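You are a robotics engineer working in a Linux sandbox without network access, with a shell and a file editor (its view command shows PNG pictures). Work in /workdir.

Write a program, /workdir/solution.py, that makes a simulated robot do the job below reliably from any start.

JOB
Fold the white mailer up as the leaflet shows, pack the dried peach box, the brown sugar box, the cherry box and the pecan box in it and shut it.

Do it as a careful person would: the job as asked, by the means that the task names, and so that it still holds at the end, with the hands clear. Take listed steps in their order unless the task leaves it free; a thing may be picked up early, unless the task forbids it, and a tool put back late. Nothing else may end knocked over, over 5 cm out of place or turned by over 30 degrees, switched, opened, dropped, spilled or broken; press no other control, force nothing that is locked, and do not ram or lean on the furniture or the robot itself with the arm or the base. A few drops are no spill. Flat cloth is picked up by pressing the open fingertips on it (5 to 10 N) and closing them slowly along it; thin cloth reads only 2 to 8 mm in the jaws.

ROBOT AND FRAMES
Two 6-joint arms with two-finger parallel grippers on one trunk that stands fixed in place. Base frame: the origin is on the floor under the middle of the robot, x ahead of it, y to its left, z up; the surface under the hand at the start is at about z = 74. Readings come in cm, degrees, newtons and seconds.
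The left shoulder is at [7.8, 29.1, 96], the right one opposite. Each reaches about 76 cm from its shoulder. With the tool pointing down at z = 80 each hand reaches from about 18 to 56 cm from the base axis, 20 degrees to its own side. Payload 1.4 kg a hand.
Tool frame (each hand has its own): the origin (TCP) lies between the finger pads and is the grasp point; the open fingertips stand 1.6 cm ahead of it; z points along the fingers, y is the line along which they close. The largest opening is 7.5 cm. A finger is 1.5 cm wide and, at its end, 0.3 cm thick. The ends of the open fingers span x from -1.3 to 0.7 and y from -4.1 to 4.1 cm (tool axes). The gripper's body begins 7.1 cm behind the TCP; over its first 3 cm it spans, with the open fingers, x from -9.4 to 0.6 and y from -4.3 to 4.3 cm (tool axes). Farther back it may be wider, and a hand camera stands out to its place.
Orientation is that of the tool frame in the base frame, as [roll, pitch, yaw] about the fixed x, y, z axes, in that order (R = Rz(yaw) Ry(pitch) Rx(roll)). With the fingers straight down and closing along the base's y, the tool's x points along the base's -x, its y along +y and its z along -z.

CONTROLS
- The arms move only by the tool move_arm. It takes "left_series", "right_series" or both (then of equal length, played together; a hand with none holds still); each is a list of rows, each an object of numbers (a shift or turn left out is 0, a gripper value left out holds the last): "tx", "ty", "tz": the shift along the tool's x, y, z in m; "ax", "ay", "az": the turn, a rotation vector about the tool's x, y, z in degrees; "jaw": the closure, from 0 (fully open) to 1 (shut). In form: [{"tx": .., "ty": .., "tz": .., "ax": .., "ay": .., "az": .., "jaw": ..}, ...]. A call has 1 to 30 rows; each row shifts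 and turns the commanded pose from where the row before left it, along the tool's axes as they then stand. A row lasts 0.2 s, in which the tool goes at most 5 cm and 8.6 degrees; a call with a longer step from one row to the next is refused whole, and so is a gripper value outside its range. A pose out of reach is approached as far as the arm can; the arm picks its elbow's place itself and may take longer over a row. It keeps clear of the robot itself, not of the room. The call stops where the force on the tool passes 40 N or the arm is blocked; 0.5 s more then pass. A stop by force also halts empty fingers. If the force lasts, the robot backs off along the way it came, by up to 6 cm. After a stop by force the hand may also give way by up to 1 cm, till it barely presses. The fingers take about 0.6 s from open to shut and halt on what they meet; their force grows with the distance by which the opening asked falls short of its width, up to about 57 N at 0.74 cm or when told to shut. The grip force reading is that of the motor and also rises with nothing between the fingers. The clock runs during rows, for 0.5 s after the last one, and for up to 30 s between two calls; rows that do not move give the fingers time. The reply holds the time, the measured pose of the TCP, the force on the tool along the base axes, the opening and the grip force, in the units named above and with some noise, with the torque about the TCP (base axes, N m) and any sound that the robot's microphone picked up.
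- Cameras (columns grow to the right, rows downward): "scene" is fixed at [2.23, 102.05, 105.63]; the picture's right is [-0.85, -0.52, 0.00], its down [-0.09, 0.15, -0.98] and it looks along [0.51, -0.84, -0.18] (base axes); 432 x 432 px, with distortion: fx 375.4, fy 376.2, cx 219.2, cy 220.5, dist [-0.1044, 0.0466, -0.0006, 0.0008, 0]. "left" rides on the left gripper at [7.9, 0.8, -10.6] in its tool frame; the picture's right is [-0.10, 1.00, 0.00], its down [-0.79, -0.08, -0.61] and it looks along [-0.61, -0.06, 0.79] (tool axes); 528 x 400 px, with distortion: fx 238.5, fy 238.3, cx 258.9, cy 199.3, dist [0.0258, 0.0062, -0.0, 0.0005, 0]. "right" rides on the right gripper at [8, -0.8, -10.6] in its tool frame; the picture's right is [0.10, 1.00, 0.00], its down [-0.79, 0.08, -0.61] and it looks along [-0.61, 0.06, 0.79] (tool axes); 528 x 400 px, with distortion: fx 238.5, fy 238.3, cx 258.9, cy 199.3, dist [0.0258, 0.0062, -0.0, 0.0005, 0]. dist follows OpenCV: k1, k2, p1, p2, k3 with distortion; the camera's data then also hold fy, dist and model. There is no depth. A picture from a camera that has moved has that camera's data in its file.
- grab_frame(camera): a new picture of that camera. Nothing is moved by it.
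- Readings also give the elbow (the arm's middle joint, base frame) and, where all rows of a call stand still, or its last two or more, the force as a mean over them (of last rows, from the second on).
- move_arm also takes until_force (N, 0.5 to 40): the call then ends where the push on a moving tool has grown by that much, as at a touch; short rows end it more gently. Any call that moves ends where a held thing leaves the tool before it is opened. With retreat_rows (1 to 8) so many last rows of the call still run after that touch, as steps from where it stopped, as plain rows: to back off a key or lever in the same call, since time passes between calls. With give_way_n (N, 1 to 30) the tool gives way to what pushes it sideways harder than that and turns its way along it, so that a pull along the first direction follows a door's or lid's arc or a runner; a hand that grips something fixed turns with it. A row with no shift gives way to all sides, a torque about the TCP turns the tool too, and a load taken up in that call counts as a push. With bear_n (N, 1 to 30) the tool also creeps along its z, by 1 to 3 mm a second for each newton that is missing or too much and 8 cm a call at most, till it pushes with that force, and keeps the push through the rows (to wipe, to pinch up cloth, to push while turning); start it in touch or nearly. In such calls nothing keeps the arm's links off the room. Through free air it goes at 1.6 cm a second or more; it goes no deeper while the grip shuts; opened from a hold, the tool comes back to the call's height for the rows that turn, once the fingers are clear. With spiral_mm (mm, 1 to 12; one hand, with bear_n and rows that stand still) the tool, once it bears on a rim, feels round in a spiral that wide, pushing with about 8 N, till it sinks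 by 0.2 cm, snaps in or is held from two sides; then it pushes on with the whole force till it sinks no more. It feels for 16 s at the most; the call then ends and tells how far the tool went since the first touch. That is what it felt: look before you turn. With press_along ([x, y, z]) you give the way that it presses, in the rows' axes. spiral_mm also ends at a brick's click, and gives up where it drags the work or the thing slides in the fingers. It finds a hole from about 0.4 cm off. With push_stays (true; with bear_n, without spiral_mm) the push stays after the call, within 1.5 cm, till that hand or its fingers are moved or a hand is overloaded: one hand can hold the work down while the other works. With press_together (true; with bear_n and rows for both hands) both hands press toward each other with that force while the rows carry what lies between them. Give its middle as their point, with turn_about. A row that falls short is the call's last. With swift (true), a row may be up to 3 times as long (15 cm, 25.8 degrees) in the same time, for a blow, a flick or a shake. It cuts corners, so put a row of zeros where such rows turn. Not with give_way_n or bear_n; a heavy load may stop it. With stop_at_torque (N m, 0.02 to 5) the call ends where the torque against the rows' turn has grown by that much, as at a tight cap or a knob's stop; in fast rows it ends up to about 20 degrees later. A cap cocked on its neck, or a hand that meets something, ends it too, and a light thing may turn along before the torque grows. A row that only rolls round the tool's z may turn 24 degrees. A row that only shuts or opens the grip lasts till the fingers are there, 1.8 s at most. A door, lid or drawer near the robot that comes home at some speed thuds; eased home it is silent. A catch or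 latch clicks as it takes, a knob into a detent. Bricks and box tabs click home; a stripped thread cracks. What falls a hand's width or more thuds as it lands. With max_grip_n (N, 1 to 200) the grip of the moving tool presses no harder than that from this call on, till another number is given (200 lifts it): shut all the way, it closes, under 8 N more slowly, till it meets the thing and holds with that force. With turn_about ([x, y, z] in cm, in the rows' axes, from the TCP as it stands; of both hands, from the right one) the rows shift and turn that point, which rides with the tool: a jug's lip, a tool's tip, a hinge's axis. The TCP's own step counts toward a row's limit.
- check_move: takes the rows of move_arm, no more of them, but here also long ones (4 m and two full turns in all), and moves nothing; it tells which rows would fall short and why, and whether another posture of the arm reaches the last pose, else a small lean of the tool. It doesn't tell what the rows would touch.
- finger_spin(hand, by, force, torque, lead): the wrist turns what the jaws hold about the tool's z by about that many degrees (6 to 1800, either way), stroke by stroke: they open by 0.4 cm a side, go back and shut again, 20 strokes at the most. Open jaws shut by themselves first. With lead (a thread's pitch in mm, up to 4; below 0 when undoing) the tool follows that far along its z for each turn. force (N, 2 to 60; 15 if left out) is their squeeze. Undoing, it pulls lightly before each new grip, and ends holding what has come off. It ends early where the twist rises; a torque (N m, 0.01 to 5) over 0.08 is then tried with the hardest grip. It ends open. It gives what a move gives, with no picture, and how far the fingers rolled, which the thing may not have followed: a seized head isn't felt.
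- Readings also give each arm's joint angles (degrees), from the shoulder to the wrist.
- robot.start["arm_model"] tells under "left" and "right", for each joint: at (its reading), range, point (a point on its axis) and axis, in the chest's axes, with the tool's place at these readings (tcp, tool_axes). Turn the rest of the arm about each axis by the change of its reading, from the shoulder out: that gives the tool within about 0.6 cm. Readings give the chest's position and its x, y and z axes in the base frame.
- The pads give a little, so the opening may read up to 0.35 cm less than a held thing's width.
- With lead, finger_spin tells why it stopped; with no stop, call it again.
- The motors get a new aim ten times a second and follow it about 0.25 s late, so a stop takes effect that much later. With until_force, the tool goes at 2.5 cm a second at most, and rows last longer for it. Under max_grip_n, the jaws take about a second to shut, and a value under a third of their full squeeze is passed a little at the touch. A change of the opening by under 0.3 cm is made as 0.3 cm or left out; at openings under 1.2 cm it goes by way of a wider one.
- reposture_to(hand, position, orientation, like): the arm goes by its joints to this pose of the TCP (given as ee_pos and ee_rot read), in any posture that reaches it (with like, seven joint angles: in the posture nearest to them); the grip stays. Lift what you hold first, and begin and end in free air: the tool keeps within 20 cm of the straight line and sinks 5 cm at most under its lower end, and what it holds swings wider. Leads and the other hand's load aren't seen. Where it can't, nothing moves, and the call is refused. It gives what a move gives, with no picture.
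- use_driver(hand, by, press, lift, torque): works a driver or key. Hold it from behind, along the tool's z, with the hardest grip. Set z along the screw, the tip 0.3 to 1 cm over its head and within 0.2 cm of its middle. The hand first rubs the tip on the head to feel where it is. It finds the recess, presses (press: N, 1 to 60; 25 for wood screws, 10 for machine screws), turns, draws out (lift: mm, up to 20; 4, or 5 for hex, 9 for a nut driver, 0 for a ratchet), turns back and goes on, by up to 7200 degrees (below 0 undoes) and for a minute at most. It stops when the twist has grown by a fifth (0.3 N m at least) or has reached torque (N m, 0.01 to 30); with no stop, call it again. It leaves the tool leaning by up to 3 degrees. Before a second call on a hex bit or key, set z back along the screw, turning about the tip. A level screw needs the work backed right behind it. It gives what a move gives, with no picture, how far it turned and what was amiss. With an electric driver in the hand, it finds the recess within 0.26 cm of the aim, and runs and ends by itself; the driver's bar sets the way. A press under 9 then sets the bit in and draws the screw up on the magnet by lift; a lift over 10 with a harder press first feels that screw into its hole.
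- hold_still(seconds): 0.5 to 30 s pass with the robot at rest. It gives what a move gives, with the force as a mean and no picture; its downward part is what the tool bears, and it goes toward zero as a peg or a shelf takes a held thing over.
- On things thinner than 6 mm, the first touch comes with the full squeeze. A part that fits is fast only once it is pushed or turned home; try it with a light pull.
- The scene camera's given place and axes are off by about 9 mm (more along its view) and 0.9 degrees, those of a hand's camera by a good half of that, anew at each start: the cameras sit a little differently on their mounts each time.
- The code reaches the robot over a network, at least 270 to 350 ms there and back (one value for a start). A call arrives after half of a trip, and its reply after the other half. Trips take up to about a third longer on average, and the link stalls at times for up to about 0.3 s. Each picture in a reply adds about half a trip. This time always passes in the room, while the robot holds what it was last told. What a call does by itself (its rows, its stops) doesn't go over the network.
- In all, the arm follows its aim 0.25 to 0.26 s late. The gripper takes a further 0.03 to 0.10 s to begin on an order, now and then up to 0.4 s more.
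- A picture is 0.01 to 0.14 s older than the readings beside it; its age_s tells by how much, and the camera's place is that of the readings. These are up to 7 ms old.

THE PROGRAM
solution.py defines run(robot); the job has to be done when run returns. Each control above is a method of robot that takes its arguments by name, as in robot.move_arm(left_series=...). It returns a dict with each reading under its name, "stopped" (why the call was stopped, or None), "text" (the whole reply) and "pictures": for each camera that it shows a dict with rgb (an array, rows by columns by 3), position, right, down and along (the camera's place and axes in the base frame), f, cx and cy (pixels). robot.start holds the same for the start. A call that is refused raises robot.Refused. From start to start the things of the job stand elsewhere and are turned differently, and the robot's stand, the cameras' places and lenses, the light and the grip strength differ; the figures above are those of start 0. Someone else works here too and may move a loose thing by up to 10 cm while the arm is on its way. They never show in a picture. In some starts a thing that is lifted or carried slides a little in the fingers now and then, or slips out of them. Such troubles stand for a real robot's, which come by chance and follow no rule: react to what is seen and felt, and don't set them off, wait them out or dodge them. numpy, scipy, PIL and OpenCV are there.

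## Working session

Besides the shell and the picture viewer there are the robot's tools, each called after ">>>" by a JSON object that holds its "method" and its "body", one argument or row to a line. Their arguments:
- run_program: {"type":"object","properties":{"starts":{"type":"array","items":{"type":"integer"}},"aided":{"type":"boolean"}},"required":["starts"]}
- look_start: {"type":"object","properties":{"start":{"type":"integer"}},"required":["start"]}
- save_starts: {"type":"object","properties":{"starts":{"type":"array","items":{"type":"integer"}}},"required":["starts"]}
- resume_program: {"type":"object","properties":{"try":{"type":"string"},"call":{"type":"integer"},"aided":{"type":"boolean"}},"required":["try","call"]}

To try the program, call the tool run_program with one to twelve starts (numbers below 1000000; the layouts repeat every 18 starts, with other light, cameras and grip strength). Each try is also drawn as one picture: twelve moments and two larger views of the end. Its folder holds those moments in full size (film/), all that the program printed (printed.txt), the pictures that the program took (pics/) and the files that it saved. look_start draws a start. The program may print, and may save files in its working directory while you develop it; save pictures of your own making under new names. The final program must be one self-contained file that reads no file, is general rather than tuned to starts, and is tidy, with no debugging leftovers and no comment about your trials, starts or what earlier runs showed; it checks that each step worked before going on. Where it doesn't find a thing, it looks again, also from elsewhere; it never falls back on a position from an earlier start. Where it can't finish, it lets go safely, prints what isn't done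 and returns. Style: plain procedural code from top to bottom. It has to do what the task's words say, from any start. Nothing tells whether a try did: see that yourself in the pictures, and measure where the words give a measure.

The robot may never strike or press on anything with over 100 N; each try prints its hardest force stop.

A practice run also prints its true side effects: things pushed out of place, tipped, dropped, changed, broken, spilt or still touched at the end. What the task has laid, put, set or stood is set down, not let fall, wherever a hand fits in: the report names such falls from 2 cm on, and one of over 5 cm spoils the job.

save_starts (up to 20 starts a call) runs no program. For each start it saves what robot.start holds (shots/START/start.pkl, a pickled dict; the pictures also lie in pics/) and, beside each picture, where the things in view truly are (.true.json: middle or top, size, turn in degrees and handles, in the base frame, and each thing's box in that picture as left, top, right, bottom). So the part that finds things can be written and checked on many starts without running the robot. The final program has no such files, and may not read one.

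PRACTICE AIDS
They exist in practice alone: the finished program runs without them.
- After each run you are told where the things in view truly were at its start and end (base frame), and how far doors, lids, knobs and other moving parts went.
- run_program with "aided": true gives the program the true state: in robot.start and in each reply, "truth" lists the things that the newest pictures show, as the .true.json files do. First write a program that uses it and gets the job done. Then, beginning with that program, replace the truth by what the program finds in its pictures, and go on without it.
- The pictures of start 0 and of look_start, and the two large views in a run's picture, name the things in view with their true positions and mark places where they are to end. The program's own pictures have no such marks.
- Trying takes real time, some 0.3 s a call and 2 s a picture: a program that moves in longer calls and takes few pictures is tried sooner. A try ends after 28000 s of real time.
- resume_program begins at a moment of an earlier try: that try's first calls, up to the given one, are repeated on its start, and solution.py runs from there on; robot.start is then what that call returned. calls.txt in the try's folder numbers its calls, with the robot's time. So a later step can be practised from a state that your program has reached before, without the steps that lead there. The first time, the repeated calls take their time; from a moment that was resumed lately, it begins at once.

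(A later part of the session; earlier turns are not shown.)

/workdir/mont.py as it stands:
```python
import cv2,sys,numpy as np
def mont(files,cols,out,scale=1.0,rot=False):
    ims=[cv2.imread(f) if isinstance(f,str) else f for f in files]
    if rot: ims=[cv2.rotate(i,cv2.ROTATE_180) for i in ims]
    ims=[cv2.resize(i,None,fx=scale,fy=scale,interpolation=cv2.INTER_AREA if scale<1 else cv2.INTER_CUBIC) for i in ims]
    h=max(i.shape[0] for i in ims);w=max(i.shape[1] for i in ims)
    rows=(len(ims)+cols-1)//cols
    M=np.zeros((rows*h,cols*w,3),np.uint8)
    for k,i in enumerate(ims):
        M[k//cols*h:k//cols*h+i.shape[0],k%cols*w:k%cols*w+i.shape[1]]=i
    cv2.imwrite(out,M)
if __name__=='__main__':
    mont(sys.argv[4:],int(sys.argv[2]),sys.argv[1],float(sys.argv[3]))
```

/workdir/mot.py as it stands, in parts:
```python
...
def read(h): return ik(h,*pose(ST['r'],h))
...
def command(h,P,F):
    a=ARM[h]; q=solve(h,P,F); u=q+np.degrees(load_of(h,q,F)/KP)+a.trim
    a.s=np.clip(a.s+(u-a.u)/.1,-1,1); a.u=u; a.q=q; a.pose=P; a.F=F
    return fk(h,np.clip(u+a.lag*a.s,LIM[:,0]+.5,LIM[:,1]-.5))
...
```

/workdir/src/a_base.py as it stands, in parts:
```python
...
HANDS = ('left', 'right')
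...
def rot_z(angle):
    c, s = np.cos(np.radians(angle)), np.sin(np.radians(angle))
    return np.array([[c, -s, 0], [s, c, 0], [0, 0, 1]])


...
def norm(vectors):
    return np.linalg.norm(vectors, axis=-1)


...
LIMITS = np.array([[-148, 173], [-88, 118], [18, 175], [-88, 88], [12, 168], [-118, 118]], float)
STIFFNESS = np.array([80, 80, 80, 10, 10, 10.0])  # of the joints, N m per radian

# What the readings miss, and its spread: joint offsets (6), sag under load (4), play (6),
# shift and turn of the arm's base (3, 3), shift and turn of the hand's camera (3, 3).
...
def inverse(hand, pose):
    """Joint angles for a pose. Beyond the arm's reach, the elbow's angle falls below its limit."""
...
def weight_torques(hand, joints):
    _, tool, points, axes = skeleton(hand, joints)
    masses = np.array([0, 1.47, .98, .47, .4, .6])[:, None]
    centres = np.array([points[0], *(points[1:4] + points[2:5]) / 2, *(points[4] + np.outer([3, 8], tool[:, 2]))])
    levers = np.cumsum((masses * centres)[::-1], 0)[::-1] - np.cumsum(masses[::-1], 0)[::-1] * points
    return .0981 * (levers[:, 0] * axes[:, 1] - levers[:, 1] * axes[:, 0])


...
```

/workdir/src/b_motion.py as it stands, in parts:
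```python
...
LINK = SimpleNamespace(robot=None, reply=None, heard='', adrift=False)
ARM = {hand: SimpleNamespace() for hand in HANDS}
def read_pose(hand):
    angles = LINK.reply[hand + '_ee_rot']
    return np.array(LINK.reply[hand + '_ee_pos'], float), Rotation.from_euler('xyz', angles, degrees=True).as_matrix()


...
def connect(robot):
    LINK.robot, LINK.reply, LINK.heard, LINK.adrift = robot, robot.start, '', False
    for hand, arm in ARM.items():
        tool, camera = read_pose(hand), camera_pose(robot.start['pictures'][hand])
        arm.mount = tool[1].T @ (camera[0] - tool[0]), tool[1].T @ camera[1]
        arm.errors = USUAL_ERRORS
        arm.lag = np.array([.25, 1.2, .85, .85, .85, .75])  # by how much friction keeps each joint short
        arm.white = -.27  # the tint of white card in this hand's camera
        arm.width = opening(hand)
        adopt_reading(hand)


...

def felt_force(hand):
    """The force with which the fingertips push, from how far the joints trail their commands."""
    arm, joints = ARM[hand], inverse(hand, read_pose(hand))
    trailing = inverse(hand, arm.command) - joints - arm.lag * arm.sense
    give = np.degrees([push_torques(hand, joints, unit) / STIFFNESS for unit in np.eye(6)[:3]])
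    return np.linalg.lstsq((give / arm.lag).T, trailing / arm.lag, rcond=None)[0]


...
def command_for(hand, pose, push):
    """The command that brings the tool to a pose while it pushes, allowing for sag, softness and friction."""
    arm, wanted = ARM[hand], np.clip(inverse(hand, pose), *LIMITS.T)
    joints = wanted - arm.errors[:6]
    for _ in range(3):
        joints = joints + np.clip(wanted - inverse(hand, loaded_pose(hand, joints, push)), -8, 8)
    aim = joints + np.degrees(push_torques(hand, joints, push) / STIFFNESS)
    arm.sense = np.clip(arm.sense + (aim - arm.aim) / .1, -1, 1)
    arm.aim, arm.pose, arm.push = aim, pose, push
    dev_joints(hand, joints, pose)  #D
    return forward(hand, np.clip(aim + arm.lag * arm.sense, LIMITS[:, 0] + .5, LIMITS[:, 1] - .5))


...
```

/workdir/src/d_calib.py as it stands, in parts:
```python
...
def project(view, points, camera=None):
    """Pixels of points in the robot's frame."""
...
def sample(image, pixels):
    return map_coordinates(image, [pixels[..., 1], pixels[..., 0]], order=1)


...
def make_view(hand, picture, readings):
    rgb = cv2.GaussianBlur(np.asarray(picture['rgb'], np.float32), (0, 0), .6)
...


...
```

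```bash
    tint = cv2.GaussianBlur(np.log((rgb[..., 2] + 3) / (rgb[..., 0] + 3)), (0, 0), .6)
    return develop(SimpleNamespace(hand=hand, rgb=rgb, tint=tint, readings=readings, bend=picture['dist'][:2],
                                   focus=np.array([picture['f'], picture['fy']]),
                                   centre=np.array([picture['cx'], picture['cy']])))


# ---------------------------------------------------------------- calibration on the flat blank

ASIDE = (30, 40, 24, 0, 10, 0)
CALIBRATION_POSES = [(30, 17, 12, 15, 10, -50), (40, 17, 9, 20, 45, -95), (40, 16, 9, -15, 45, -85),
                     (47, 21, 17, -10, 20, -110), (45, 13, 15, 5, -20, -95), (35, 7, 9, 35, 25, -30),
                     (27, 3, 15, -10, -10, -10), (40, -7, 17, -5, 10, 70), (46, 21, 14, -15, 40, 65),
                     (36, 16, 13, 10, 40, 105)]
STRAIGHT_EDGES = [(-13.43, 1.5, -13.43, 9), (-13.18, 10, -13.05, 12.3), (-12.8, 13.16, -11.86, 14.84),
                  (-11.3, 15.22, -7.3, 15.22), (-6.29, 15.6, -6.29, 16.9), (-5.87, 17.8, -5.62, 24.4),
                  (-1.6, 24.88, 1.6, 24.88), (5.62, 24.4, 5.87, 17.8), (6.29, 16.9, 6.29, 15.6),
                  (7.3, 15.22, 11.3, 15.22), (11.86, 14.84, 12.8, 13.16), (19.1, 15.11, 22.2, 15.11),
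                  (22.7, 14.52, 24.55, 9.23), (26, 8.27, 29.6, 8.27), (32.12, 5.6, 32.12, 0)]


def blank_outline():
    """Points on the straight edges of the flat blank, and their outward normals."""
    points, normals = [], []
    for x0, y0, x1, y1 in STRAIGHT_EDGES:
        length = np.hypot(x1 - x0, y1 - y0)
        for point in np.linspace((x0, y0, 0), (x1, y1, 0), max(3, int(length / .4))):
            for hand in HANDS:
                points.append(mirror(hand) @ point)
                normals.append(mirror(hand) @ [y0 - y1, x1 - x0, 0] / length)
    return np.array(points), np.array(normals)


def spot_blank(views):
    """A rough place of the flat blank, by matching its shape against the table as seen from above."""
    grid = np.dstack([*np.mgrid[-15:85:.5, -62:62:.5], np.full((200, 248), TABLE)])
    plan = sum(sample(view.card, project(view, grid)) * np.minimum(1, 30 / norm(grid - view.camera[0])) ** 3
               for view in views).astype(np.float32)
    best = (-np.inf,)
    for yaw in range(-66, 67, 3):
        shape = np.zeros((145, 145), np.float32)
        for *_, outline in PANELS.values():
            corners = np.array(outline) @ rot_z(yaw)[:2, :2].T * 2 + 72
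            cv2.fillPoly(shape, [corners[:, ::-1].round().astype(np.int32)], 1)
        scores = cv2.matchTemplate(plan, 2 * shape - cv2.dilate(shape, np.ones((9, 9))), cv2.TM_CCORR)
        _, score, _, (column, line) = cv2.minMaxLoc(scores)
        best = max(best, (score, *grid[line + 72, column + 72, :2], yaw))
    return dict(zip(('x', 'y', 'yaw'), best[1:]))


def trace_blank(view, place):
    """Finds the blank's outline in a picture. Returns its points, with their pixels and the normals there."""
    def shifted(change):
        return camera[0] + change[:3], turned(change[3:]) @ camera[1]

    def misses(change):
        return ((project(view, points[good], shifted(change)) - found[good]) * across[good]).sum(1)

    origin, axes = frame(place)
    camera = axes.T @ (view.camera[0] - origin), axes.T @ view.camera[1]
    points, normals = blank_outline()
    for span in (24, 16, 10, 6, 3, 3):
        points[:, 2] = np.where(((camera[0] - points) * normals).sum(1) > 0, 0, 2 * HALF)
        pixels = project(view, points, camera)
        across = (project(view, points + .05 * np.cross(normals, UP), camera) - pixels)[:, ::-1] * [1, -1]
        across /= norm(across)[:, None] + 1e-9
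        offsets = np.arange(-span - 3, span + 3.01, .25)
        lines = pixels[:, None] + offsets[:, None] * across[:, None]
        blue, card = sample(view.rgb[..., 2], lines), sample(view.card, lines)
        drop = blue[:, 9:-15] - blue[:, 15:-9]
        strength = drop * ((card[:, :-24] > .3) & (card[:, 24:] < -.3))
        peak = np.clip(strength.argmax(1), 2, drop.shape[1] - 3)
        before, top, after = (drop[np.arange(len(peak)), peak + i] for i in (-2, 0, 2))
        offset = offsets[12 + peak] + .5 * np.clip((after - before) / np.maximum(4 * top - 2 * before - 2 * after, 1e-6), -1, 1)
        found = pixels + offset[:, None] * across
        good = (strength.max(1) > 8) & (abs(offset) < span)
        change = least_squares(lambda x: np.r_[misses(x), x * (1 if span > 5 else .1)], np.zeros(6),
                               loss='cauchy', f_scale=span / 6).x
        close = abs(misses(change)) < .5
        camera = shifted(change)
    return points[good][close], found[good][close], across[good][close]


def fingertip_pixels(views, tips):
    """Where the dark fingertips are in pictures that show them against changing backgrounds."""
    image = np.percentile([view.rgb[..., 0] for view in views], 75, axis=0).astype(np.float32)
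    pixels = []
    for left, top in project(views[0], tips, ARM[views[0].hand].mount).astype(int) - [24, 20]:
        patch = cv2.resize(image[top:top + 48, left:left + 48], None, fx=4, fy=4, interpolation=cv2.INTER_CUBIC)
        dark = patch < (np.percentile(patch[-30:], 15) + np.percentile(patch[:40], 15)) / 2
        _, labels, sizes, _ = cv2.connectedComponentsWithStats(dark.astype(np.uint8))
        finger = labels == 1 + sizes[1:, cv2.CC_STAT_AREA].argmax()
        end = np.argmax(finger.sum(1) >= 10)
        pixels.append([left + (np.nonzero(finger[:end + 8])[1].mean() + .5) / 4 - .5, top + end / 4 - .5])
    return np.array(pixels)


def solve_calibration(views):
    """Fits the errors of both arms and the blank's place. Returns the share of the pictures that agree with them."""
    def unpack(x):
        return dict(zip(HANDS, USUAL_ERRORS + x[3:].reshape(2, -1) * ERROR_SPREAD)), dict(zip(place, x[:3]))

    def outline_misses(x):
        errors, blank = unpack(x)
        origin, axes = frame(blank)
        for view, (points, pixels, across) in traces:
            joints, sense, torques, _ = view.readings[view.hand]
            tool = true_pose(view.hand, joints, sense, errors[view.hand], torques)
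            camera = true_camera(tool, ARM[view.hand].mount, errors[view.hand])
            yield ((project(view, origin + points @ axes.T, camera) - pixels) * across).sum(1)

    def tip_misses(x):
        for hand, errors in unpack(x)[0].items():
            camera = true_camera((np.zeros(3), np.eye(3)), ARM[hand].mount, errors)
            yield (project(own[hand][0], tips, camera) - tip_pixels[hand]).ravel()

    def misses(x):
        return np.concatenate([x[3:], *(2 * m for m in tip_misses(x)), *(.4 * m for m in outline_misses(x))])

    own = {hand: [view for view in views if view.hand == hand] for hand in HANDS}
    tips = np.array([[.57, -3.92, 1.6], [.57, 3.92, 1.6], [.57, 0, 1.6]])
    tip_pixels = {hand: np.r_[fingertip_pixels(own[hand][::2], tips[:2]), fingertip_pixels(own[hand][1::2], tips[2:])]
                  for hand in HANDS}
    for hand in HANDS:
        ARM[hand].white = np.median(np.concatenate(
            [view.tint[(view.card > 0) & (view.rgb[..., 0] < 245) & (view.rgb[..., 2] > 60)] for view in own[hand]]))
    place = spot_blank([develop(view) for view in views])
    x = np.r_[list(place.values()), np.zeros(2 * len(USUAL_ERRORS))]
    for rough in (True, False):
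        traces = [(view, trace_blank(develop(view), spot_blank([view]) if rough else MAILER)) for view in views]
        for scale in (8, 2) if rough else (2,):
            x = least_squares(misses, x, loss='cauchy', f_scale=scale, max_nfev=15).x
        errors, blank = unpack(x)
        MAILER.update(blank)
        for hand in HANDS:
            ARM[hand].errors = errors[hand]
        note('cal ' + ' '.join(f'{len(m)}/{np.median(abs(m)):.1f}' for m in outline_misses(x)) + f' tips {abs(np.array(list(tip_misses(x)))).max():.1f} x {abs(x[3:]).max():.1f}')  #D
    return np.mean([len(m) > 40 and np.median(abs(m)) < .7 for m in outline_misses(x)])


def stand_aside():
    move({hand: swing(hand, over_table(hand, *ASIDE)) for hand in HANDS})


def calibrate():
    """Looks at the flat blank from many postures, to learn what each arm's readings miss."""
    stand_aside()
    views = []
    for hand, arm in ARM.items():
        lags = []
        for i, pose in enumerate(CALIBRATION_POSES):
            go(hand, *swing(hand, over_table(hand, *pose, width=0 if i % 2 else OPEN)), way(rows=2))
            views.append(photograph(hand))
            lags.append(abs(inverse(hand, arm.command) - views[-1].readings[hand][0]))
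        arm.lag = np.maximum(np.median(lags, axis=0), .15)
        note(f'lag {arm.lag.round(2)} {np.std(lags, axis=0).round(2)}')  #D
        go(hand, *swing(hand, over_table(hand, *ASIDE)))
    if solve_calibration(views) < .8:
        raise Trouble('the pictures of the flat mailer do not agree')


E
cat > dev.py <<'E'


# ================= development only
import pickle, copy, traceback, time
np.set_printoptions(precision=2, suppress=True, linewidth=200)
DEV = SimpleNamespace(out=[], views=[], snaps={}, calls=0, truth={}, shown={}, dry=False, q={}, log=[])
SHORT = {'front': 'F', 'back': 'B', 'lid': 'L', 'flap': 'T'}; LONG = {'front wall': 'front', 'back wall': 'back', 'lid': 'lid', 'tuck flap': 'flap'}
for s_ in HANDS:
    for n_, m_, a_ in (('front ear', 'front ear', 'fe'), ('back ear', 'back ear', 'be'), ('outer wall', 'outer', 'O'), ('wall top', 'top', 't'), ('inner wall', 'inner', 'I'), ('lid wing', 'wing', 'W')):
        SHORT[f'{s_} {m_}'] = s_[0] + a_; LONG[f'{s_} {n_}'] = f'{s_} {m_}'
def take_truth(r):
    t = r.get('truth') or []; t = t if isinstance(t, list) else t['things']; T = {x['name'].replace('white mailer ', ''): x for x in t}; out = {}
    for n, x in T.items():
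        if n in LONG: out[LONG[n]] = x['now']
        if n.endswith(' box'): out[n] = (*x['centre'], x['yaw'], x['tilt'])
    for n, off, turn in (('left outer wall', (0, 9.83, 0), 0), ('right outer wall', (0, -9.83, 0), 180), ('front wall', (-6.15, 0, 0), -90), ('back wall', (6.15, 0, 0), 90)):
        if n in T:
            y = (np.degrees(np.arctan2(T[n]['axis'][1], T[n]['axis'][0])) + turn + 180) % 360 - 180; c = T[n]['pivot'] - rot_z(y) @ off; out.update(x=c[0], y=c[1], yaw=y, z=c[2])
    if 'white mailer' in T: m = T['white mailer']; out.update(x=m['centre'][0], y=m['centre'][1], z=m['centre'][2]); out.setdefault('yaw', m['yaw'] + 90)
    DEV.fresh = out; DEV.truth.update(out)
class Spy:
    def __init__(s, robot): s.robot = robot; s.start = robot.start; s.Refused = robot.Refused; take_truth(robot.start)
    def __getattr__(s, n):
        def f(**k):
            r = getattr(s.robot, n)(**k); DEV.calls += 1; take_truth(r); DEV.heard = getattr(DEV, 'heard', '') + ' '.join(l for l in r.get('text', '').splitlines() if 'heard' in l)
            DEV.log.append((DEV.calls, n, {a: b for a, b in r.items() if a not in ('pictures', 'truth')}, dict(DEV.fresh), {h: dict(vars(ARM[h])) for h in HANDS})); return r
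        return f
def fmt(v, d=1): return '(' + ' '.join(f'{x:.{d}f}' for x in v) + ')'
def note(s, *hs):
    T = DEV.truth; M = frame(MAILER)[1]
    for n, a in SHORT.items():
        if abs(T.get(n, 0) - DEV.shown.get(n, 0)) > .9: s += f' {a}={T[n]:.0f}'; DEV.shown[n] = T[n]
    if 'x' in T:
        m = np.array([T['x'], T['y'], T['z'] - 74.1, T['yaw'] / 5])
        if abs(m - DEV.shown.get('m', 0)).max() > .25: s += ' M' + fmt(m * [1, 1, 1, 5]); DEV.shown['m'] = m
    for h in hs: s += f" {h[0]}{fmt(where(h))} e{fmt(mirror(h) @ M.T @ (present_pose(h)[0] - ARM[h].pose[0]))} F{fmt(mirror(h) @ M.T @ felt_force(h), 0)}" + (f' w{opening(h)}' if opening(h) > .05 else '')
    DEV.out.append(f"{DEV.calls} {s} {getattr(DEV, 'heard', '')}"); DEV.heard = ''
def snap(name):
    DEV.snaps[DEV.calls] = copy.deepcopy(dict(name=name, arm={h: vars(ARM[h]) for h in HANDS}, mailer=MAILER, reply={a: b for a, b in LINK.reply.items() if a != 'pictures'}, truth=DEV.truth, more={k: globals()[k] for k in ('PLACES', 'PACKED') if k in globals()})); note('== ' + name)
def dev_view(hand, picture, readings):
    DEV.views.append(dict(call=DEV.calls, hand=hand, picture=picture, readings=readings, truth=dict(DEV.truth), fresh=dict(DEV.fresh), mailer=dict(MAILER)))
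def dev_joints(hand, joints, pose): DEV.q[hand] = joints; DEV.dry and DEV.dry.joints(hand, joints, pose)
def dev_tracks(tracks): DEV.dry and DEV.dry.tracks(tracks)
def restore(robot, run, call):
    import glob
    s = pickle.load(open(glob.glob(f'/workdir/runs/{run}*/log.pkl')[0], 'rb'))['snaps'][call]
    for h in HANDS: vars(ARM[h]).update(s['arm'][h])
    MAILER.update(s['mailer']); LINK.robot = robot; LINK.reply = s['reply']; DEV.calls = call; DEV.truth.update(s['truth'])
    for k, v in s['more'].items(): globals()[k] = v
    return s['name']
real_run = globals().get('run')
def run(robot):
    t0 = time.time(), time.process_time()
    try: (globals().get('main') or real_run)(Spy(robot))
    except Exception as e:
        DEV.out.append(f'EXC {DEV.calls} {repr(e)[:200]} ' + '>'.join(f'{x.name}:{x.lineno}' for x in traceback.extract_tb(e.__traceback__)[1:]))
    DEV.out.append(f'END real {time.time() - t0[0]:.0f} cpu {time.process_time() - t0[1]:.0f}')
    if DEV.dry: return
    pickle.dump(dict(views=DEV.views, snaps=DEV.snaps, log=DEV.log, arm={h: vars(ARM[h]) for h in HANDS}), open('log.pkl', 'wb')); open('o.txt', 'w').write('\n'.join(DEV.out) + '\n')
E
cd .. && mkdir -p old && mv e[0-9]*.py fit1.py fit2.py cal0.py lib0.py t1.py t2.py t3.py old/ && cp mk.sh dry.py old/ && cat > mk.sh <<'E'
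cat src/[a-z]_*.py src/dev.py $1 > solution.py; python3 dry.py $2 2>&1 | cut -c1-200 | awk 'NR<25 || /END/ || /EXC/'
E
cat > x1.py <<'E'
SURVEY = [(42, 42, 26, 5, 0, -90), (46, 18, 26, 15, 0, -90), (42, 30, 24, 25, 0, 0)]
def main(robot):
    connect(robot)
    try: calibrate()
    except Trouble as e: note(str(e))
    note('blank ' + fmt([MAILER[k] for k in ('x', 'y', 'yaw')]))
    for p in SURVEY:
        move({h: swing(h, over_table(h, *p, width=0)) for h in HANDS}); [photograph(h) for h in HANDS]
    snap('surveyed')
E
cat > dry.py <<'E'
import pickle,sys,runpy,numpy as np
from types import SimpleNamespace as NS
from scipy.spatial.transform import Rotation as Rot
from scipy.spatial.distance import cdist
G=runpy.run_path('solution.py')['run'].__globals__; S=NS(**G); DEV=S.DEV
def hull(w):
    P=np.array([[x,s*y,z] for s in (1,-1) for x,y,z in ((.6,w/2+.3,1.6),(-.5,w/2+.3,1.6),(-9,w/2+2.4,-5.3),(.6,w/2+2.4,-5.3),(-9.4,4.3,-6.3),(.6,4.3,-6.3),(-9.4,4.3,-8.5),(.6,4.3,-8.5),(-7.2,2.8,-20),(-1.6,2.8,-20))])
    return np.r_[np.unique(((P[:,None]+P)/2).reshape(-1,3),axis=0),[[x,y,z] for x in (4,7,10.6) for y in (-2.2,2.2) for z in (-10,-13)]]
def balls(h,P,w):
    _,_,pts,ax=S.skeleton(h,S.inverse(h,P)); t=np.linspace(0,1,9)[:,None]; X=hull(w)@P[1].T+P[0]
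    Y=np.r_[pts[2]+t*(pts[3]-pts[2]),pts[3]+t[::4]*(pts[4]-pts[3]),pts[4]+S.SIDE[h]*ax[4]*7*t[::4]]
    return np.r_[X,Y],np.r_[np.zeros(len(X)),np.full(len(Y),3.3)]
seen={}
def say(kind,val,txt=''):
    import traceback
    k=kind+' '+'>'.join(f'{x.name}:{x.lineno}' for x in traceback.extract_stack() if 'solution' in x.filename and x.name not in ('run','main','move','go','command_for','dev_joints','dev_tracks','attempt','<lambda>'))
    if k not in seen or val<seen[k][0]: seen[k]=(round(val,1),txt)
class R:
    class Refused(Exception): pass
    def __init__(s): s.start=pickle.load(open('shots/2/start.pkl','rb'))
    def joints(s,h,q,P):
        m=S.margin(h,S.forward(h,q)) if S.margin(h,P)>0 else S.margin(h,P)
        if m<3: say('REACH',m,f'{h} {q.round()}')
        X=hull(S.ARM[h].width)@P[1].T+P[0]; low=X[X[:,2]<77.2]
        if len(low) and abs(low[:,1]).max()>30 and 'low' in sys.argv: say('LOW',-abs(low[:,1]).max(),low[abs(low[:,1]).argmax()])
        if X[:,0].max()>57: say('FAR',-X[:,0].max(),X[X[:,0].argmax()])
    def tracks(s,T):
        for i in range(max(map(len,T.values()))):
            P={h:T[h][min(i,len(T[h])-1)] if h in T else (S.ARM[h].command,S.ARM[h].width) for h in S.HANDS}; B={h:balls(h,*P[h]) for h in P}; a,b=B.values()
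            d=(cdist(a[0],b[0])-a[1][:,None]-b[1]).min()
            if d<1.6: say('ARMS',d,i)
            for h in T:
                X=B[h][0]; d=(np.hypot(np.maximum(X[:,0]-15,0),np.maximum(abs(X[:,2]-84.5)-3,0)))[B[h][1]==0].min()
                if d<1.8: say('SLAB',d,f'{h} {i}')
    def reply(s,**k):
        d=dict(s.start,stopped=None,text='heard: click' if 0 else '')
        for h,q in DEV.q.items():
            p,Q=S.forward(h,q); d[h+'_ee_pos']=list(p); d[h+'_ee_rot']=list(Rot.from_matrix(Q).as_euler('xyz',degrees=True))
        return d
    def __getattr__(s,n): return s.reply
DEV.dry=R(); G['solve_calibration']=lambda v:1; G['photograph']=lambda h:NS(readings={h:[DEV.q[h]]}); G['require']=lambda *a:0
S.run(DEV.dry)
for k,v in seen.items(): print(k,*v)
print('\n'.join(l for l in DEV.out if 'EXC' in l or 'END' in l),DEV.calls)
E
sh mk.sh x1.py; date
```

```text
END real 1 cpu 1 26
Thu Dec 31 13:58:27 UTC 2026
```

>>> {"method": "run_program", "body": {
  "starts": [0,4,6,15],
  "aided": true
}}

```text
start 0: the program ran to its end; ended at 110 s after 52 calls; force stops 0; side effects: none; picture: runs/077_start0/film.png
truly, at the start (base frame, cm): white mailer middle [32.7, 3.9, 74.1], turned -121.0 degrees; dried peach box middle [41.7, 36.2, 75.2], turned 7.0 degrees; white mailer inside top [33.0, 3.7, 74.3], turned -121.0 degrees; brown sugar box middle [65.2, -26.3, 75.2], turned 140.0 degrees; cherry box middle [58.5, 17.9, 75.0], turned 167.0 degrees; pecan box middle [48.6, -32.9, 75.0], turned 155.0 degrees; white mailer right back ear middle [34.7, -11.6, 74.1], turned to 0.0 degrees (shut 90.0, open 0.0); white mailer right outer wall middle [25.7, -7.7, 74.1], turned to -0.0 degrees (shut 90.0, open 0.0); white mailer right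 wall top middle [23.7, -11.1, 74.1], turned to 0.0 degrees (shut 90.0, open 0.0); white mailer right inner wall middle [21.7, -14.5, 74.1], turned to 0.0 degrees (shut 90.0, open 0.0); white mailer right lid wing middle [43.5, -15.9, 74.1], turned to 0.0 degrees (shut 90.0, open 0.0); white mailer left front ear middle [30.7, 19.4, 74.1], turned to -0.0 degrees (shut 90.0, open 0.0); white mailer back wall middle [41.1, -1.2, 74.1], turned to -0.0 degrees (shut 90.0, open 0.0); white mailer front wall middle [24.3, 8.9, 74.1], turned to 0.0 degrees (shut 90.0, open 0.0); white mailer right front ear middle [18.1, -1.7, 74.1], turned to -0.0 degrees (shut 90.0, open 0.0); white mailer left outer wall middle [39.6, 15.4, 74.1], turned to 0.0 degrees (shut 90.0, open 0.0)
truly, at the end (base frame, cm): white mailer middle [32.7, 3.9, 74.1], turned -121.0 degrees; dried peach box middle [41.7, 36.2, 75.2], turned 7.0 degrees; white mailer inside top [33.0, 3.7, 74.3], turned -121.0 degrees; brown sugar box middle [65.2, -26.3, 75.2], turned 140.0 degrees; cherry box middle [58.5, 17.9, 75.0], turned 167.0 degrees; pecan box middle [48.6, -32.9, 75.0], turned 155.0 degrees; white mailer left inner wall middle [43.7, 22.2, 74.1], turned to 0.0 degrees (shut 90.0, open 0.0); white mailer left wall top middle [41.6, 18.9, 74.1], turned to 0.0 degrees (shut 90.0, open 0.0); white mailer left outer wall middle [39.6, 15.4, 74.1], turned to 0.0 degrees (shut 90.0, open 0.0); white mailer right lid wing middle [43.5, -15.9, 74.1], turned to 0.0 degrees (shut 90.0, open 0.0); white mailer left front ear middle [30.7, 19.4, 74.1], turned to -0.0 degrees (shut 90.0, open 0.0); white mailer right back ear middle [34.7, -11.6, 74.1], turned to 0.0 degrees (shut 90.0, open 0.0); white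 mailer left back ear middle [47.3, 9.4, 74.1], turned to 0.0 degrees (shut 90.0, open 0.0); white mailer tuck flap middle [57.3, -10.9, 74.1], turned to -0.0 degrees (shut 90.0, open 0.0); white mailer right inner wall middle [21.7, -14.5, 74.1], turned to 0.0 degrees (shut 90.0, open 0.0); white mailer lid middle [49.3, -6.1, 74.1], turned to -0.0 degrees (shut 90.0, open 0.0)
truly, parts that move: white mailer right back ear turns from 90 (shut) to 0 (open) degrees: 0 at the start, 0 to 0 on the way, 0 at the end; white mailer right outer wall turns from 90 (shut) to 0 (open) degrees: -0 at the start, -0 to -0 on the way, -0 at the end; white mailer right wall top turns from 90 (shut) to 0 (open) degrees: 0 at the start, 0 to 0 on the way, 0 at the end; white mailer right inner wall turns from 90 (shut) to 0 (open) degrees: 0 at the start, 0 to 0 on the way, 0 at the end; white mailer right lid wing turns from 90 (shut) to 0 (open) degrees: 0 at the start, 0 to 0 on the way, 0 at the end; white mailer left front ear turns from 90 (shut) to 0 (open) degrees: -0 at the start, -0 to -0 on the way, -0 at the end; white mailer back wall turns from 90 (shut) to 0 (open) degrees: -0 at the start, -0 to -0 on the way, -0 at the end; white mailer front wall turns from 90 (shut) to 0 (open) degrees: 0 at the start, 0 to 0 on the way, 0 at the end

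start 4: the program ran to its end; ended at 110 s after 52 calls; force stops 0; side effects: none; picture: runs/077_start4/film.png
truly, at the start (base frame, cm): white mailer middle [35.0, 4.6, 74.1], turned -104.0 degrees; dried peach box middle [52.9, 28.7, 75.2], turned 97.0 degrees; white mailer inside top [35.4, 4.5, 74.3], turned -104.0 degrees; brown sugar box middle [48.5, -17.5, 75.2], turned -8.0 degrees; cherry box middle [50.8, 41.7, 75.0], turned 81.0 degrees; pecan box middle [63.8, -20.7, 75.0], turned 120.0 degrees; white mailer left front ear middle [28.6, 18.8, 74.1], turned to -0.0 degrees (shut 90.0, open 0.0); white mailer left outer wall middle [38.3, 17.6, 74.2], turned to 0.0 degrees (shut 90.0, open 0.0); white mailer front wall middle [25.5, 6.9, 74.1], turned to 0.0 degrees (shut 90.0, open 0.0); white mailer left wall top middle [39.3, 21.5, 74.2], turned to 0.0 degrees (shut 90.0, open 0.0); white mailer left inner wall middle [40.2, 25.3, 74.2], turned to 0.0 degrees (shut 90.0, open 0.0); white mailer left back ear middle [47.4, 14.1, 74.2], turned to 0.0 degrees (shut 90.0, open 0.0); white mailer back wall middle [44.5, 2.2, 74.2], turned to 0.0 degrees (shut 90.0, open 0.0); white mailer right front ear middle [22.6, -5.0, 74.2], turned to 0.0 degrees (shut 90.0, open 0.0); white mailer right inner wall middle [29.7, -16.2, 74.2], turned to 0.0 degrees (shut 90.0, open 0.0); white mailer right outer wall middle [31.7, -8.5, 74.2], turned to 0.0 degrees (shut 90.0, open 0.0)
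truly, at the end (base frame, cm): white mailer middle [35.0, 4.6, 74.1], turned -104.0 degrees; dried peach box middle [52.9, 28.7, 75.2], turned 97.0 degrees; white mailer inside top [35.4, 4.5, 74.3], turned -104.0 degrees; brown sugar box middle [48.5, -17.5, 75.2], turned -8.0 degrees; cherry box middle [50.8, 41.7, 75.0], turned 81.0 degrees; pecan box middle [63.8, -20.7, 75.0], turned 120.0 degrees; white mailer left inner wall middle [40.2, 25.3, 74.2], turned to 0.0 degrees (shut 90.0, open 0.0); white mailer left wall top middle [39.3, 21.5, 74.2], turned to 0.0 degrees (shut 90.0, open 0.0); white mailer left outer wall middle [38.3, 17.6, 74.2], turned to 0.0 degrees (shut 90.0, open 0.0); white mailer left back ear middle [47.4, 14.1, 74.2], turned to 0.0 degrees (shut 90.0, open 0.0); white mailer left front ear middle [28.6, 18.8, 74.1], turned to -0.0 degrees (shut 90.0, open 0.0); white mailer right inner wall middle [29.7, -16.2, 74.2], turned to 0.0 degrees (shut 90.0, open 0.0); white mailer right back ear middle [41.4, -9.7, 74.2], turned to 0.0 degrees (shut 90.0, open 0.0); white mailer right lid wing middle [51.1, -11.3, 74.2], turned to 0.0 degrees (shut 90.0, open 0.0); white mailer right wall top middle [30.7, -12.4, 74.2], turned to 0.0 degrees (shut 90.0, open 0.0); white mailer right outer wall middle [31.7, -8.5, 74.2], turned to 0.0 degrees (shut 90.0, open 0.0)
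truly, parts that move: white mailer left front ear turns from 90 (shut) to 0 (open) degrees: -0 at the start, -0 to -0 on the way, -0 at the end; white mailer left outer wall turns from 90 (shut) to 0 (open) degrees: 0 at the start, 0 to 0 on the way, 0 at the end; white mailer front wall turns from 90 (shut) to 0 (open) degrees: 0 at the start, 0 to 0 on the way, 0 at the end; white mailer left wall top turns from 90 (shut) to 0 (open) degrees: 0 at the start, 0 to 0 on the way, 0 at the end; white mailer left inner wall turns from 90 (shut) to 0 (open) degrees: 0 at the start, 0 to 0 on the way, 0 at the end; white mailer left back ear turns from 90 (shut) to 0 (open) degrees: 0 at the start, 0 to 0 on the way, 0 at the end; white mailer back wall turns from 90 (shut) to 0 (open) degrees: 0 at the start, 0 to 0 on the way, 0 at the end; white mailer right front ear turns from 90 (shut) to 0 (open) degrees: 0 at the start, 0 to 0 on the way, 0 at the end

start 6: the program ran to its end; ended at 109 s after 52 calls; force stops 0; side effects: none; picture: runs/077_start6/film.png
truly, at the start (base frame, cm): white mailer middle [34.9, 3.4, 74.1], turned -72.0 degrees; dried peach box middle [46.0, 46.1, 75.2], turned 73.0 degrees; white mailer inside top [35.3, 3.6, 74.3], turned -72.0 degrees; brown sugar box middle [49.0, -23.8, 75.2], turned -106.0 degrees; cherry box middle [35.4, 35.2, 75.0], turned -123.0 degrees; pecan box middle [68.8, -11.3, 75.0], turned -26.0 degrees; white mailer right front ear middle [29.5, -11.2, 74.1], turned to -0.0 degrees (shut 90.0, open 0.0); white mailer right outer wall middle [39.0, -9.4, 74.1], turned to -0.0 degrees (shut 90.0, open 0.0); white mailer right wall top middle [40.3, -13.2, 74.1], turned to 0.0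 degrees (shut 90.0, open 0.0); white mailer front wall middle [25.6, 0.4, 74.1], turned to 0.0 degrees (shut 90.0, open 0.0); white mailer right inner wall middle [41.5, -17.0, 74.1], turned to 0.0 degrees (shut 90.0, open 0.0); white mailer right back ear middle [47.9, -5.3, 74.1], turned to 0.0 degrees (shut 90.0, open 0.0); white mailer left outer wall middle [30.8, 16.3, 74.1], turned to 0.0 degrees (shut 90.0, open 0.0); white mailer left wall top middle [29.6, 20.1, 74.1], turned to 0.0 degrees (shut 90.0, open 0.0); white mailer back wall middle [44.3, 6.4, 74.1], turned to -0.0 degrees (shut 90.0, open 0.0); white mailer left inner wall middle [28.4, 23.8, 74.1], turned to 0.0 degrees (shut 90.0, open 0.0)
truly, at the end (base frame, cm): white mailer middle [34.9, 3.4, 74.1], turned -72.0 degrees; dried peach box middle [46.0, 46.1, 75.2], turned 73.0 degrees; white mailer inside top [35.3, 3.6, 74.3], turned -72.0 degrees; brown sugar box middle [49.0, -23.8, 75.2], turned -106.0 degrees; cherry box middle [35.4, 35.2, 75.0], turned -123.0 degrees; pecan box middle [68.8, -11.3, 75.0], turned -26.0 degrees; white mailer left back ear middle [40.4, 18.1, 74.1], turned to 0.0 degrees (shut 90.0, open 0.0); white mailer left lid wing middle [49.9, 20.3, 74.1], turned to 0.0 degrees (shut 90.0, open 0.0); white mailer right inner wall middle [41.5, -17.0, 74.1], turned to 0.0 degrees (shut 90.0, open 0.0); white mailer left inner wall middle [28.4, 23.8, 74.1], turned to 0.0 degrees (shut 90.0, open 0.0); white mailer left wall top middle [29.6, 20.1, 74.1], turned to 0.0 degrees (shut 90.0, open 0.0); white mailer right wall top middle [40.3, -13.2, 74.1], turned to 0.0 degrees (shut 90.0, open 0.0); white mailer left outer wall middle [30.8, 16.3, 74.1], turned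 to 0.0 degrees (shut 90.0, open 0.0); white mailer right outer wall middle [39.0, -9.4, 74.1], turned to -0.0 degrees (shut 90.0, open 0.0); white mailer right front ear middle [29.5, -11.2, 74.1], turned to -0.0 degrees (shut 90.0, open 0.0); white mailer lid middle [53.4, 9.4, 74.1], turned to -0.0 degrees (shut 90.0, open 0.0)
truly, parts that move: white mailer right front ear turns from 90 (shut) to 0 (open) degrees: -0 at the start, -0 to -0 on the way, -0 at the end; white mailer right outer wall turns from 90 (shut) to 0 (open) degrees: -0 at the start, -0 to -0 on the way, -0 at the end; white mailer right wall top turns from 90 (shut) to 0 (open) degrees: 0 at the start, 0 to 0 on the way, 0 at the end; white mailer front wall turns from 90 (shut) to 0 (open) degrees: 0 at the start, 0 to 0 on the way, 0 at the end; white mailer right inner wall turns from 90 (shut) to 0 (open) degrees: 0 at the start, 0 to 0 on the way, 0 at the end; white mailer right back ear turns from 90 (shut) to 0 (open) degrees: 0 at the start, 0 to 0 on the way, 0 at the end; white mailer left outer wall turns from 90 (shut) to 0 (open) degrees: 0 at the start, 0 to 0 on the way, 0 at the end; white mailer left wall top turns from 90 (shut) to 0 (open) degrees: 0 at the start, 0 to 0 on the way, 0 at the end

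start 15: the program ran to its end; ended at 113 s after 52 calls; force stops 0; side effects: none; picture: runs/077_start15/film.png
truly, at the start (base frame, cm): white mailer middle [27.2, 4.2, 74.1], turned -75.0 degrees; dried peach box middle [43.4, 36.2, 75.2], turned 34.0 degrees; white mailer inside top [27.6, 4.3, 74.3], turned -75.0 degrees; brown sugar box middle [64.0, -14.3, 75.2], turned 101.0 degrees; cherry box middle [53.9, 28.2, 75.0], turned 144.0 degrees; pecan box middle [45.7, -24.2, 75.0], turned -177.0 degrees; white mailer left back ear middle [33.3, 18.6, 74.1], turned to 0.0 degrees (shut 90.0, open 0.0); white mailer left lid wing middle [42.9, 20.4, 74.1], turned to 0.0 degrees (shut 90.0, open 0.0); white mailer back wall middle [36.7, 6.8, 74.1], turned to -0.0 degrees (shut 90.0, open 0.0); white mailer left outer wall middle [23.6, 17.2, 74.1], turned to 0.0 degrees (shut 90.0, open 0.0); white mailer lid middle [46.0, 9.4, 74.1], turned to -0.0 degrees (shut 90.0, open 0.0); white mailer left wall top middle [22.6, 21.1, 74.1], turned to 0.0 degrees (shut 90.0, open 0.0); white mailer left inner wall middle [21.5, 24.9, 74.1], turned to 0.0 degrees (shut 90.0, open 0.0); white mailer tuck flap middle [54.9, 11.8, 74.1], turned to -0.0 degrees (shut 90.0, open 0.0); white mailer right back ear middle [39.8, -5.0, 74.1], turned to 0.0 degrees (shut 90.0, open 0.0); white mailer right lid wing middle [49.0, -1.6, 74.1], turned to 0.0 degrees (shut 90.0, open 0.0)
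truly, at the end (base frame, cm): white mailer middle [27.2, 4.2, 74.1], turned -75.0 degrees; dried peach box middle [43.4, 36.2, 75.2], turned 34.0 degrees; white mailer inside top [27.6, 4.3, 74.3], turned -75.0 degrees; brown sugar box middle [64.0, -14.3, 75.2], turned 101.0 degrees; cherry box middle [53.9, 28.2, 75.0], turned 144.0 degrees; pecan box middle [45.7, -24.2, 75.0], turned -177.0 degrees; white mailer left lid wing middle [42.9, 20.4, 74.1], turned to 0.0 degrees (shut 90.0, open 0.0); white mailer left back ear middle [33.3, 18.6, 74.1], turned to 0.0 degrees (shut 90.0, open 0.0); white mailer right inner wall middle [32.9, -16.4, 74.1], turned to 0.0 degrees (shut 90.0, open 0.0); white mailer lid middle [46.0, 9.4, 74.1], turned to -0.0 degrees (shut 90.0, open 0.0); white mailer left inner wall middle [21.5, 24.9, 74.1], turned to 0.0 degrees (shut 90.0, open 0.0); white mailer left wall top middle [22.6, 21.1, 74.1], turned to 0.0 degrees (shut 90.0, open 0.0); white mailer tuck flap middle [54.9, 11.8, 74.1], turned to -0.0 degrees (shut 90.0, open 0.0); white mailer left outer wall middle [23.6, 17.2, 74.1], turned to 0.0 degrees (shut 90.0, open 0.0); mailer leaflet middle [70.5, 38.4, 87.3], turned -89.0 degrees; white mailer back wall middle [36.7, 6.8, 74.1], turned to -0.0 degrees (shut 90.0, open 0.0)
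truly, parts that move: white mailer left back ear turns from 90 (shut) to 0 (open) degrees: 0 at the start, 0 to 0 on the way, 0 at the end; white mailer left lid wing turns from 90 (shut) to 0 (open) degrees: 0 at the start, 0 to 0 on the way, 0 at the end; white mailer back wall turns from 90 (shut) to 0 (open) degrees: -0 at the start, -0 to -0 on the way, -0 at the end; white mailer left outer wall turns from 90 (shut) to 0 (open) degrees: 0 at the start, 0 to 0 on the way, 0 at the end; white mailer lid turns from 90 (shut) to 0 (open) degrees: -0 at the start, -0 to -0 on the way, -0 at the end; white mailer left wall top turns from 90 (shut) to 0 (open) degrees: 0 at the start, 0 to 0 on the way, 0 at the end; white mailer left inner wall turns from 90 (shut) to 0 (open) degrees: 0 at the start, 0 to 0 on the way, 0 at the end; white mailer tuck flap turns from 90 (shut) to 0 (open) degrees: -0 at the start, -0 to -0 on the way, -0 at the end
```

```bash
cd /workdir; cat > o.sh <<'E'
n=$(ls /workdir/runs | tail -1 | cut -c1-3); for d in /workdir/runs/${n}_*; do echo "# $d" | cut -c17-; cat $d/o.txt; done
E
sh o.sh
```

```text
077_start0
21 lag [0.42 1.28 0.84 0.64 0.79 0.55] [0.17 0.21 0.48 0.32 0.31 0.28] M(32.7 3.9 0.0 -30.7) 
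42 lag [0.36 1.02 0.82 0.5  0.72 0.5 ] [0.13 0.18 0.35 0.3  0.3  0.28] 
43 cal 153/0.2 188/0.1 186/0.3 209/0.3 130/0.3 124/0.4 126/0.2 153/0.2 111/0.2 108/0.3 177/0.2 118/0.3 154/0.3 173/0.3 102/0.2 142/0.2 125/0.4 138/0.1 105/0.2 137/0.2 tips 1.1 x 2.2 
43 cal 130/0.2 176/0.2 171/0.3 188/0.3 130/0.3 114/0.4 123/0.2 145/0.2 111/0.2 99/0.3 182/0.2 120/0.3 160/0.3 165/0.3 102/0.2 142/0.3 124/0.3 144/0.1 105/0.2 134/0.2 tips 1.1 x 2.3 
43 blank (33.0 4.1 -30.8) 
52 == surveyed 
END real 84 cpu 6
077_start15
21 lag [0.26 1.28 0.71 1.02 0.61 0.53] [0.19 0.28 0.43 0.39 0.25 0.26] M(27.2 4.2 0.0 15.7) 
42 lag [0.3  1.14 0.77 0.75 0.72 0.71] [0.12 0.2  0.26 0.31 0.27 0.17] 
43 cal 120/0.2 110/0.2 125/0.3 153/0.2 94/0.4 116/0.2 104/0.3 116/0.3 106/0.4 111/0.3 141/0.2 166/0.2 189/0.3 166/0.3 93/0.5 103/0.2 75/0.5 116/0.2 95/0.4 87/0.2 tips 0.8 x 2.1 
43 cal 128/0.2 116/0.2 128/0.2 155/0.2 91/0.4 116/0.2 107/0.3 131/0.3 106/0.4 111/0.3 142/0.2 169/0.2 189/0.3 165/0.3 85/0.5 103/0.2 78/0.5 131/0.2 95/0.3 89/0.2 tips 0.9 x 2.1 
43 blank (27.1 4.2 15.4) 
52 == surveyed 
END real 89 cpu 6
077_start4
21 lag [0.29 1.27 0.93 0.76 0.63 0.71] [0.16 0.21 0.47 0.29 0.29 0.21] M(35.0 4.6 0.0 -13.9) 
42 lag [0.32 1.03 0.82 0.55 0.97 0.67] [0.15 0.14 0.28 0.33 0.3  0.24] 
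43 cal 167/0.2 130/0.1 164/0.3 192/0.2 116/0.2 127/0.2 144/0.4 161/0.2 144/0.2 118/0.2 147/0.3 161/0.3 168/0.3 168/0.3 110/0.3 146/0.2 137/0.4 146/0.3 114/0.3 119/0.2 tips 1.2 x 2.9 
43 cal 155/0.1 129/0.1 160/0.3 189/0.2 112/0.2 125/0.2 142/0.4 159/0.2 141/0.2 118/0.2 165/0.3 167/0.3 182/0.3 177/0.3 117/0.3 152/0.2 142/0.3 176/0.3 114/0.3 128/0.2 tips 1.3 x 2.9 
43 blank (34.6 4.4 -14.5) 
52 == surveyed 
END real 85 cpu 7
077_start6
21 lag [0.38 1.16 0.96 0.71 0.87 0.54] [0.13 0.29 0.35 0.35 0.34 0.23] M(34.9 3.4 0.0 18.1) 
42 lag [0.3  1.05 0.72 0.69 0.74 0.69] [0.1  0.17 0.13 0.2  0.29 0.19] 
43 cal 174/0.2 118/0.2 132/0.2 147/0.4 142/0.3 134/0.2 125/0.2 161/0.3 122/0.4 131/0.4 176/0.2 204/0.2 201/0.4 187/0.2 97/0.4 137/0.2 128/0.4 155/0.1 111/0.2 115/0.2 tips 0.8 x 2.5 
43 cal 161/0.3 114/0.3 128/0.2 143/0.4 142/0.3 131/0.2 126/0.2 160/0.3 120/0.4 130/0.4 178/0.2 209/0.2 211/0.4 192/0.2 102/0.4 144/0.2 130/0.4 156/0.1 112/0.2 116/0.2 tips 0.8 x 2.5 
43 blank (34.9 3.7 18.2) 
52 == surveyed 
END real 86 cpu 7
```

```bash
cd /workdir && cat > lab.py <<'E'
import glob
exec(''.join(open(f).read() for f in sorted(glob.glob('src/[a-z]_*.py'))+['src/dev.py']))
from mont import mont
def load(run): 
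    L=pickle.load(open(glob.glob(f'runs/{run}/log.pkl')[0],'rb'))
    for h in HANDS: vars(ARM[h]).update(L['arm'][h])
    return L
def runs(pat): return [d.split('/')[1] for p in pat.split() for d in sorted(glob.glob(f'runs/{p}*/log.pkl'))]
def V(v): return make_view(v['hand'],v['picture'],v['readings'])
E
cat > t5.py <<'E'
from lab import *
D=[]
for k,run in enumerate(runs('077')):
    L=load(run); last={h:None for h in HANDS}
    for c,n,r,t,A in L['log']:
        if n!='move_arm': continue
        LINK.reply=r
        for h in HANDS:
            u=inverse(h,A[h]['command']); q=inverse(h,read_pose(h))
            if last[h] is not None and abs(u-last[h]).max()>1: D.append([u-q,A[h]['sense'],weight_torques(h,q),q,np.full(6,k*2+(h=='right')),u-last[h]])
            last[h]=u
D=np.array(D)
for j in range(6):
    d,s,g,q,k,du=D[:,:,j].T; o=f'{j} g {g.min():.1f} {g.max():.1f}'
    K=np.eye(8)[k.astype(int)]
    for nm,A in (('s',np.c_[s]),('s,g',np.c_[s,g]),('s,g,s|g|,1',np.c_[s,g,s*abs(g),s*0+1]),('+du',np.c_[s,g,s*abs(g),s*0+1,du/30]),('K',np.c_[K*s[:,None],K*g[:,None],s*abs(g),s*0+1])):
        x=np.linalg.lstsq(A,d,rcond=None)[0]; o+=f' | {nm} {x if len(x)<6 else ""} {np.std(d-A@x):.2f}'
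    print(o)
E
python3 t5.py
```

```text
0 g 0.0 0.0 | s [0.35] 0.12 | s,g [0.35 0.  ] 0.12 | s,g,s|g|,1 [ 0.35  0.    0.   -0.01] 0.12 | +du [ 0.37  0.    0.   -0.01 -0.02] 0.12 | K  0.12
1 g 4.6 11.2 | s [1.12] 0.20 | s,g [ 1.13 -0.  ] 0.20 | s,g,s|g|,1 [ 0.33 -0.08  0.13  0.34] 0.17 | +du [ 0.24 -0.08  0.13  0.33  0.13] 0.16 | K  0.15
2 g 3.7 5.5 | s [0.88] 0.29 | s,g [ 0.86 -0.02] 0.29 | s,g,s|g|,1 [ 0.54  0.1   0.07 -0.57] 0.28 | +du [ 0.27  0.07  0.12 -0.43  0.06] 0.28 | K  0.25
3 g -0.4 1.0 | s [0.82] 0.31 | s,g [ 0.66 -0.46] 0.28 | s,g,s|g|,1 [ 0.68 -1.07 -0.6   0.05] 0.28 | +du [ 0.62 -1.06 -0.74  0.02  0.08] 0.27 | K  0.26
4 g -0.2 0.4 | s [0.8] 0.22 | s,g [ 0.71 -0.75] 0.19 | s,g,s|g|,1 [ 0.66 -0.53  0.45  0.02] 0.18 | +du [ 0.62 -0.6   0.31  0.01  0.09] 0.18 | K  0.16
5 g -0.0 0.0 | s [0.88] 0.39 | s,g [0.88 0.  ] 0.39 | s,g,s|g|,1 [ 0.92  0.   -0.   -0.14] 0.39 | +du [ 0.41 -0.    0.   -0.01  0.27] 0.31 | K  0.39
```

```bash
cd /workdir && python3 - <<'E'
s=open('src/b_motion.py').read()
s=s.replace("        arm.lag = np.array([.25, 1.2, .85, .85, .85, .75])  # by how much friction keeps each joint short\n","")
s=s.replace("def felt_force(hand):",'''def lag(hand, joints):
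    """By how much friction keeps each joint short of its command. The shoulder's grows with its load."""
    sense, load = ARM[hand].sense, weight_torques(hand, joints)[1] - 6.3
    return FRICTION * sense + np.eye(6)[1] * (load * (.13 * sense[1] - .08) - .15)


def felt_force(hand):''')
s=s.replace("joints - arm.lag * arm.sense","joints - lag(hand, joints)").replace("(give / arm.lag).T, trailing / arm.lag","(give / FRICTION).T, trailing / FRICTION").replace("aim + arm.lag * arm.sense","aim + lag(hand, joints)")
open('src/b_motion.py','w').write(s)
s=open('src/a_base.py').read()
s=s.replace("N m per radian\n","N m per radian\nFRICTION = np.array([.32, 1.15, .87, .82, .8, .75])  # of the joints, as an angle\n")
open('src/a_base.py','w').write(s)
s=open('src/d_calib.py').read()
s='\n'.join(l for l in s.split('\n') if 'lags' not in l).replace("    for hand, arm in ARM.items():\n        for i, pose","    for hand in HANDS:\n        for i, pose")
open('src/d_calib.py','w').write(s)
E
cat > t5.py <<'E'
from lab import *
ims=[]; full=[]
for run in runs('077'):
    L=load(run); vs=[V(v) for v in L['views'][-6:]]; T=L['views'][-1]['truth']
    if 'start6' in run: full=[v.rgb[...,::-1].astype(np.uint8) for v in vs]
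    for n in ('dried peach box','cherry box','brown sugar box','pecan box'):
        c=np.array(T[n][:3])+[0,0,1.1]; G=np.dstack([*np.mgrid[-6:6:1/12,-6:6:1/12],np.zeros((144,144))])@rot_z(T[n][3]).T+c
        for v in sorted(vs,key=lambda v:-sample(v.free,project(v,G)).mean()/norm(c-v.camera[0]))[:2]:
            ims.append(np.dstack([sample(v.rgb[...,i],project(v,G)) for i in (2,1,0)]).astype(np.uint8))
mont(ims,8,'v/a.png'); mont(full,3,'v/b.png',.72); mont(['v/a.png','v/b.png'],1,'v/m.png')
E
python3 t5.py
```

```text
(no output)
```

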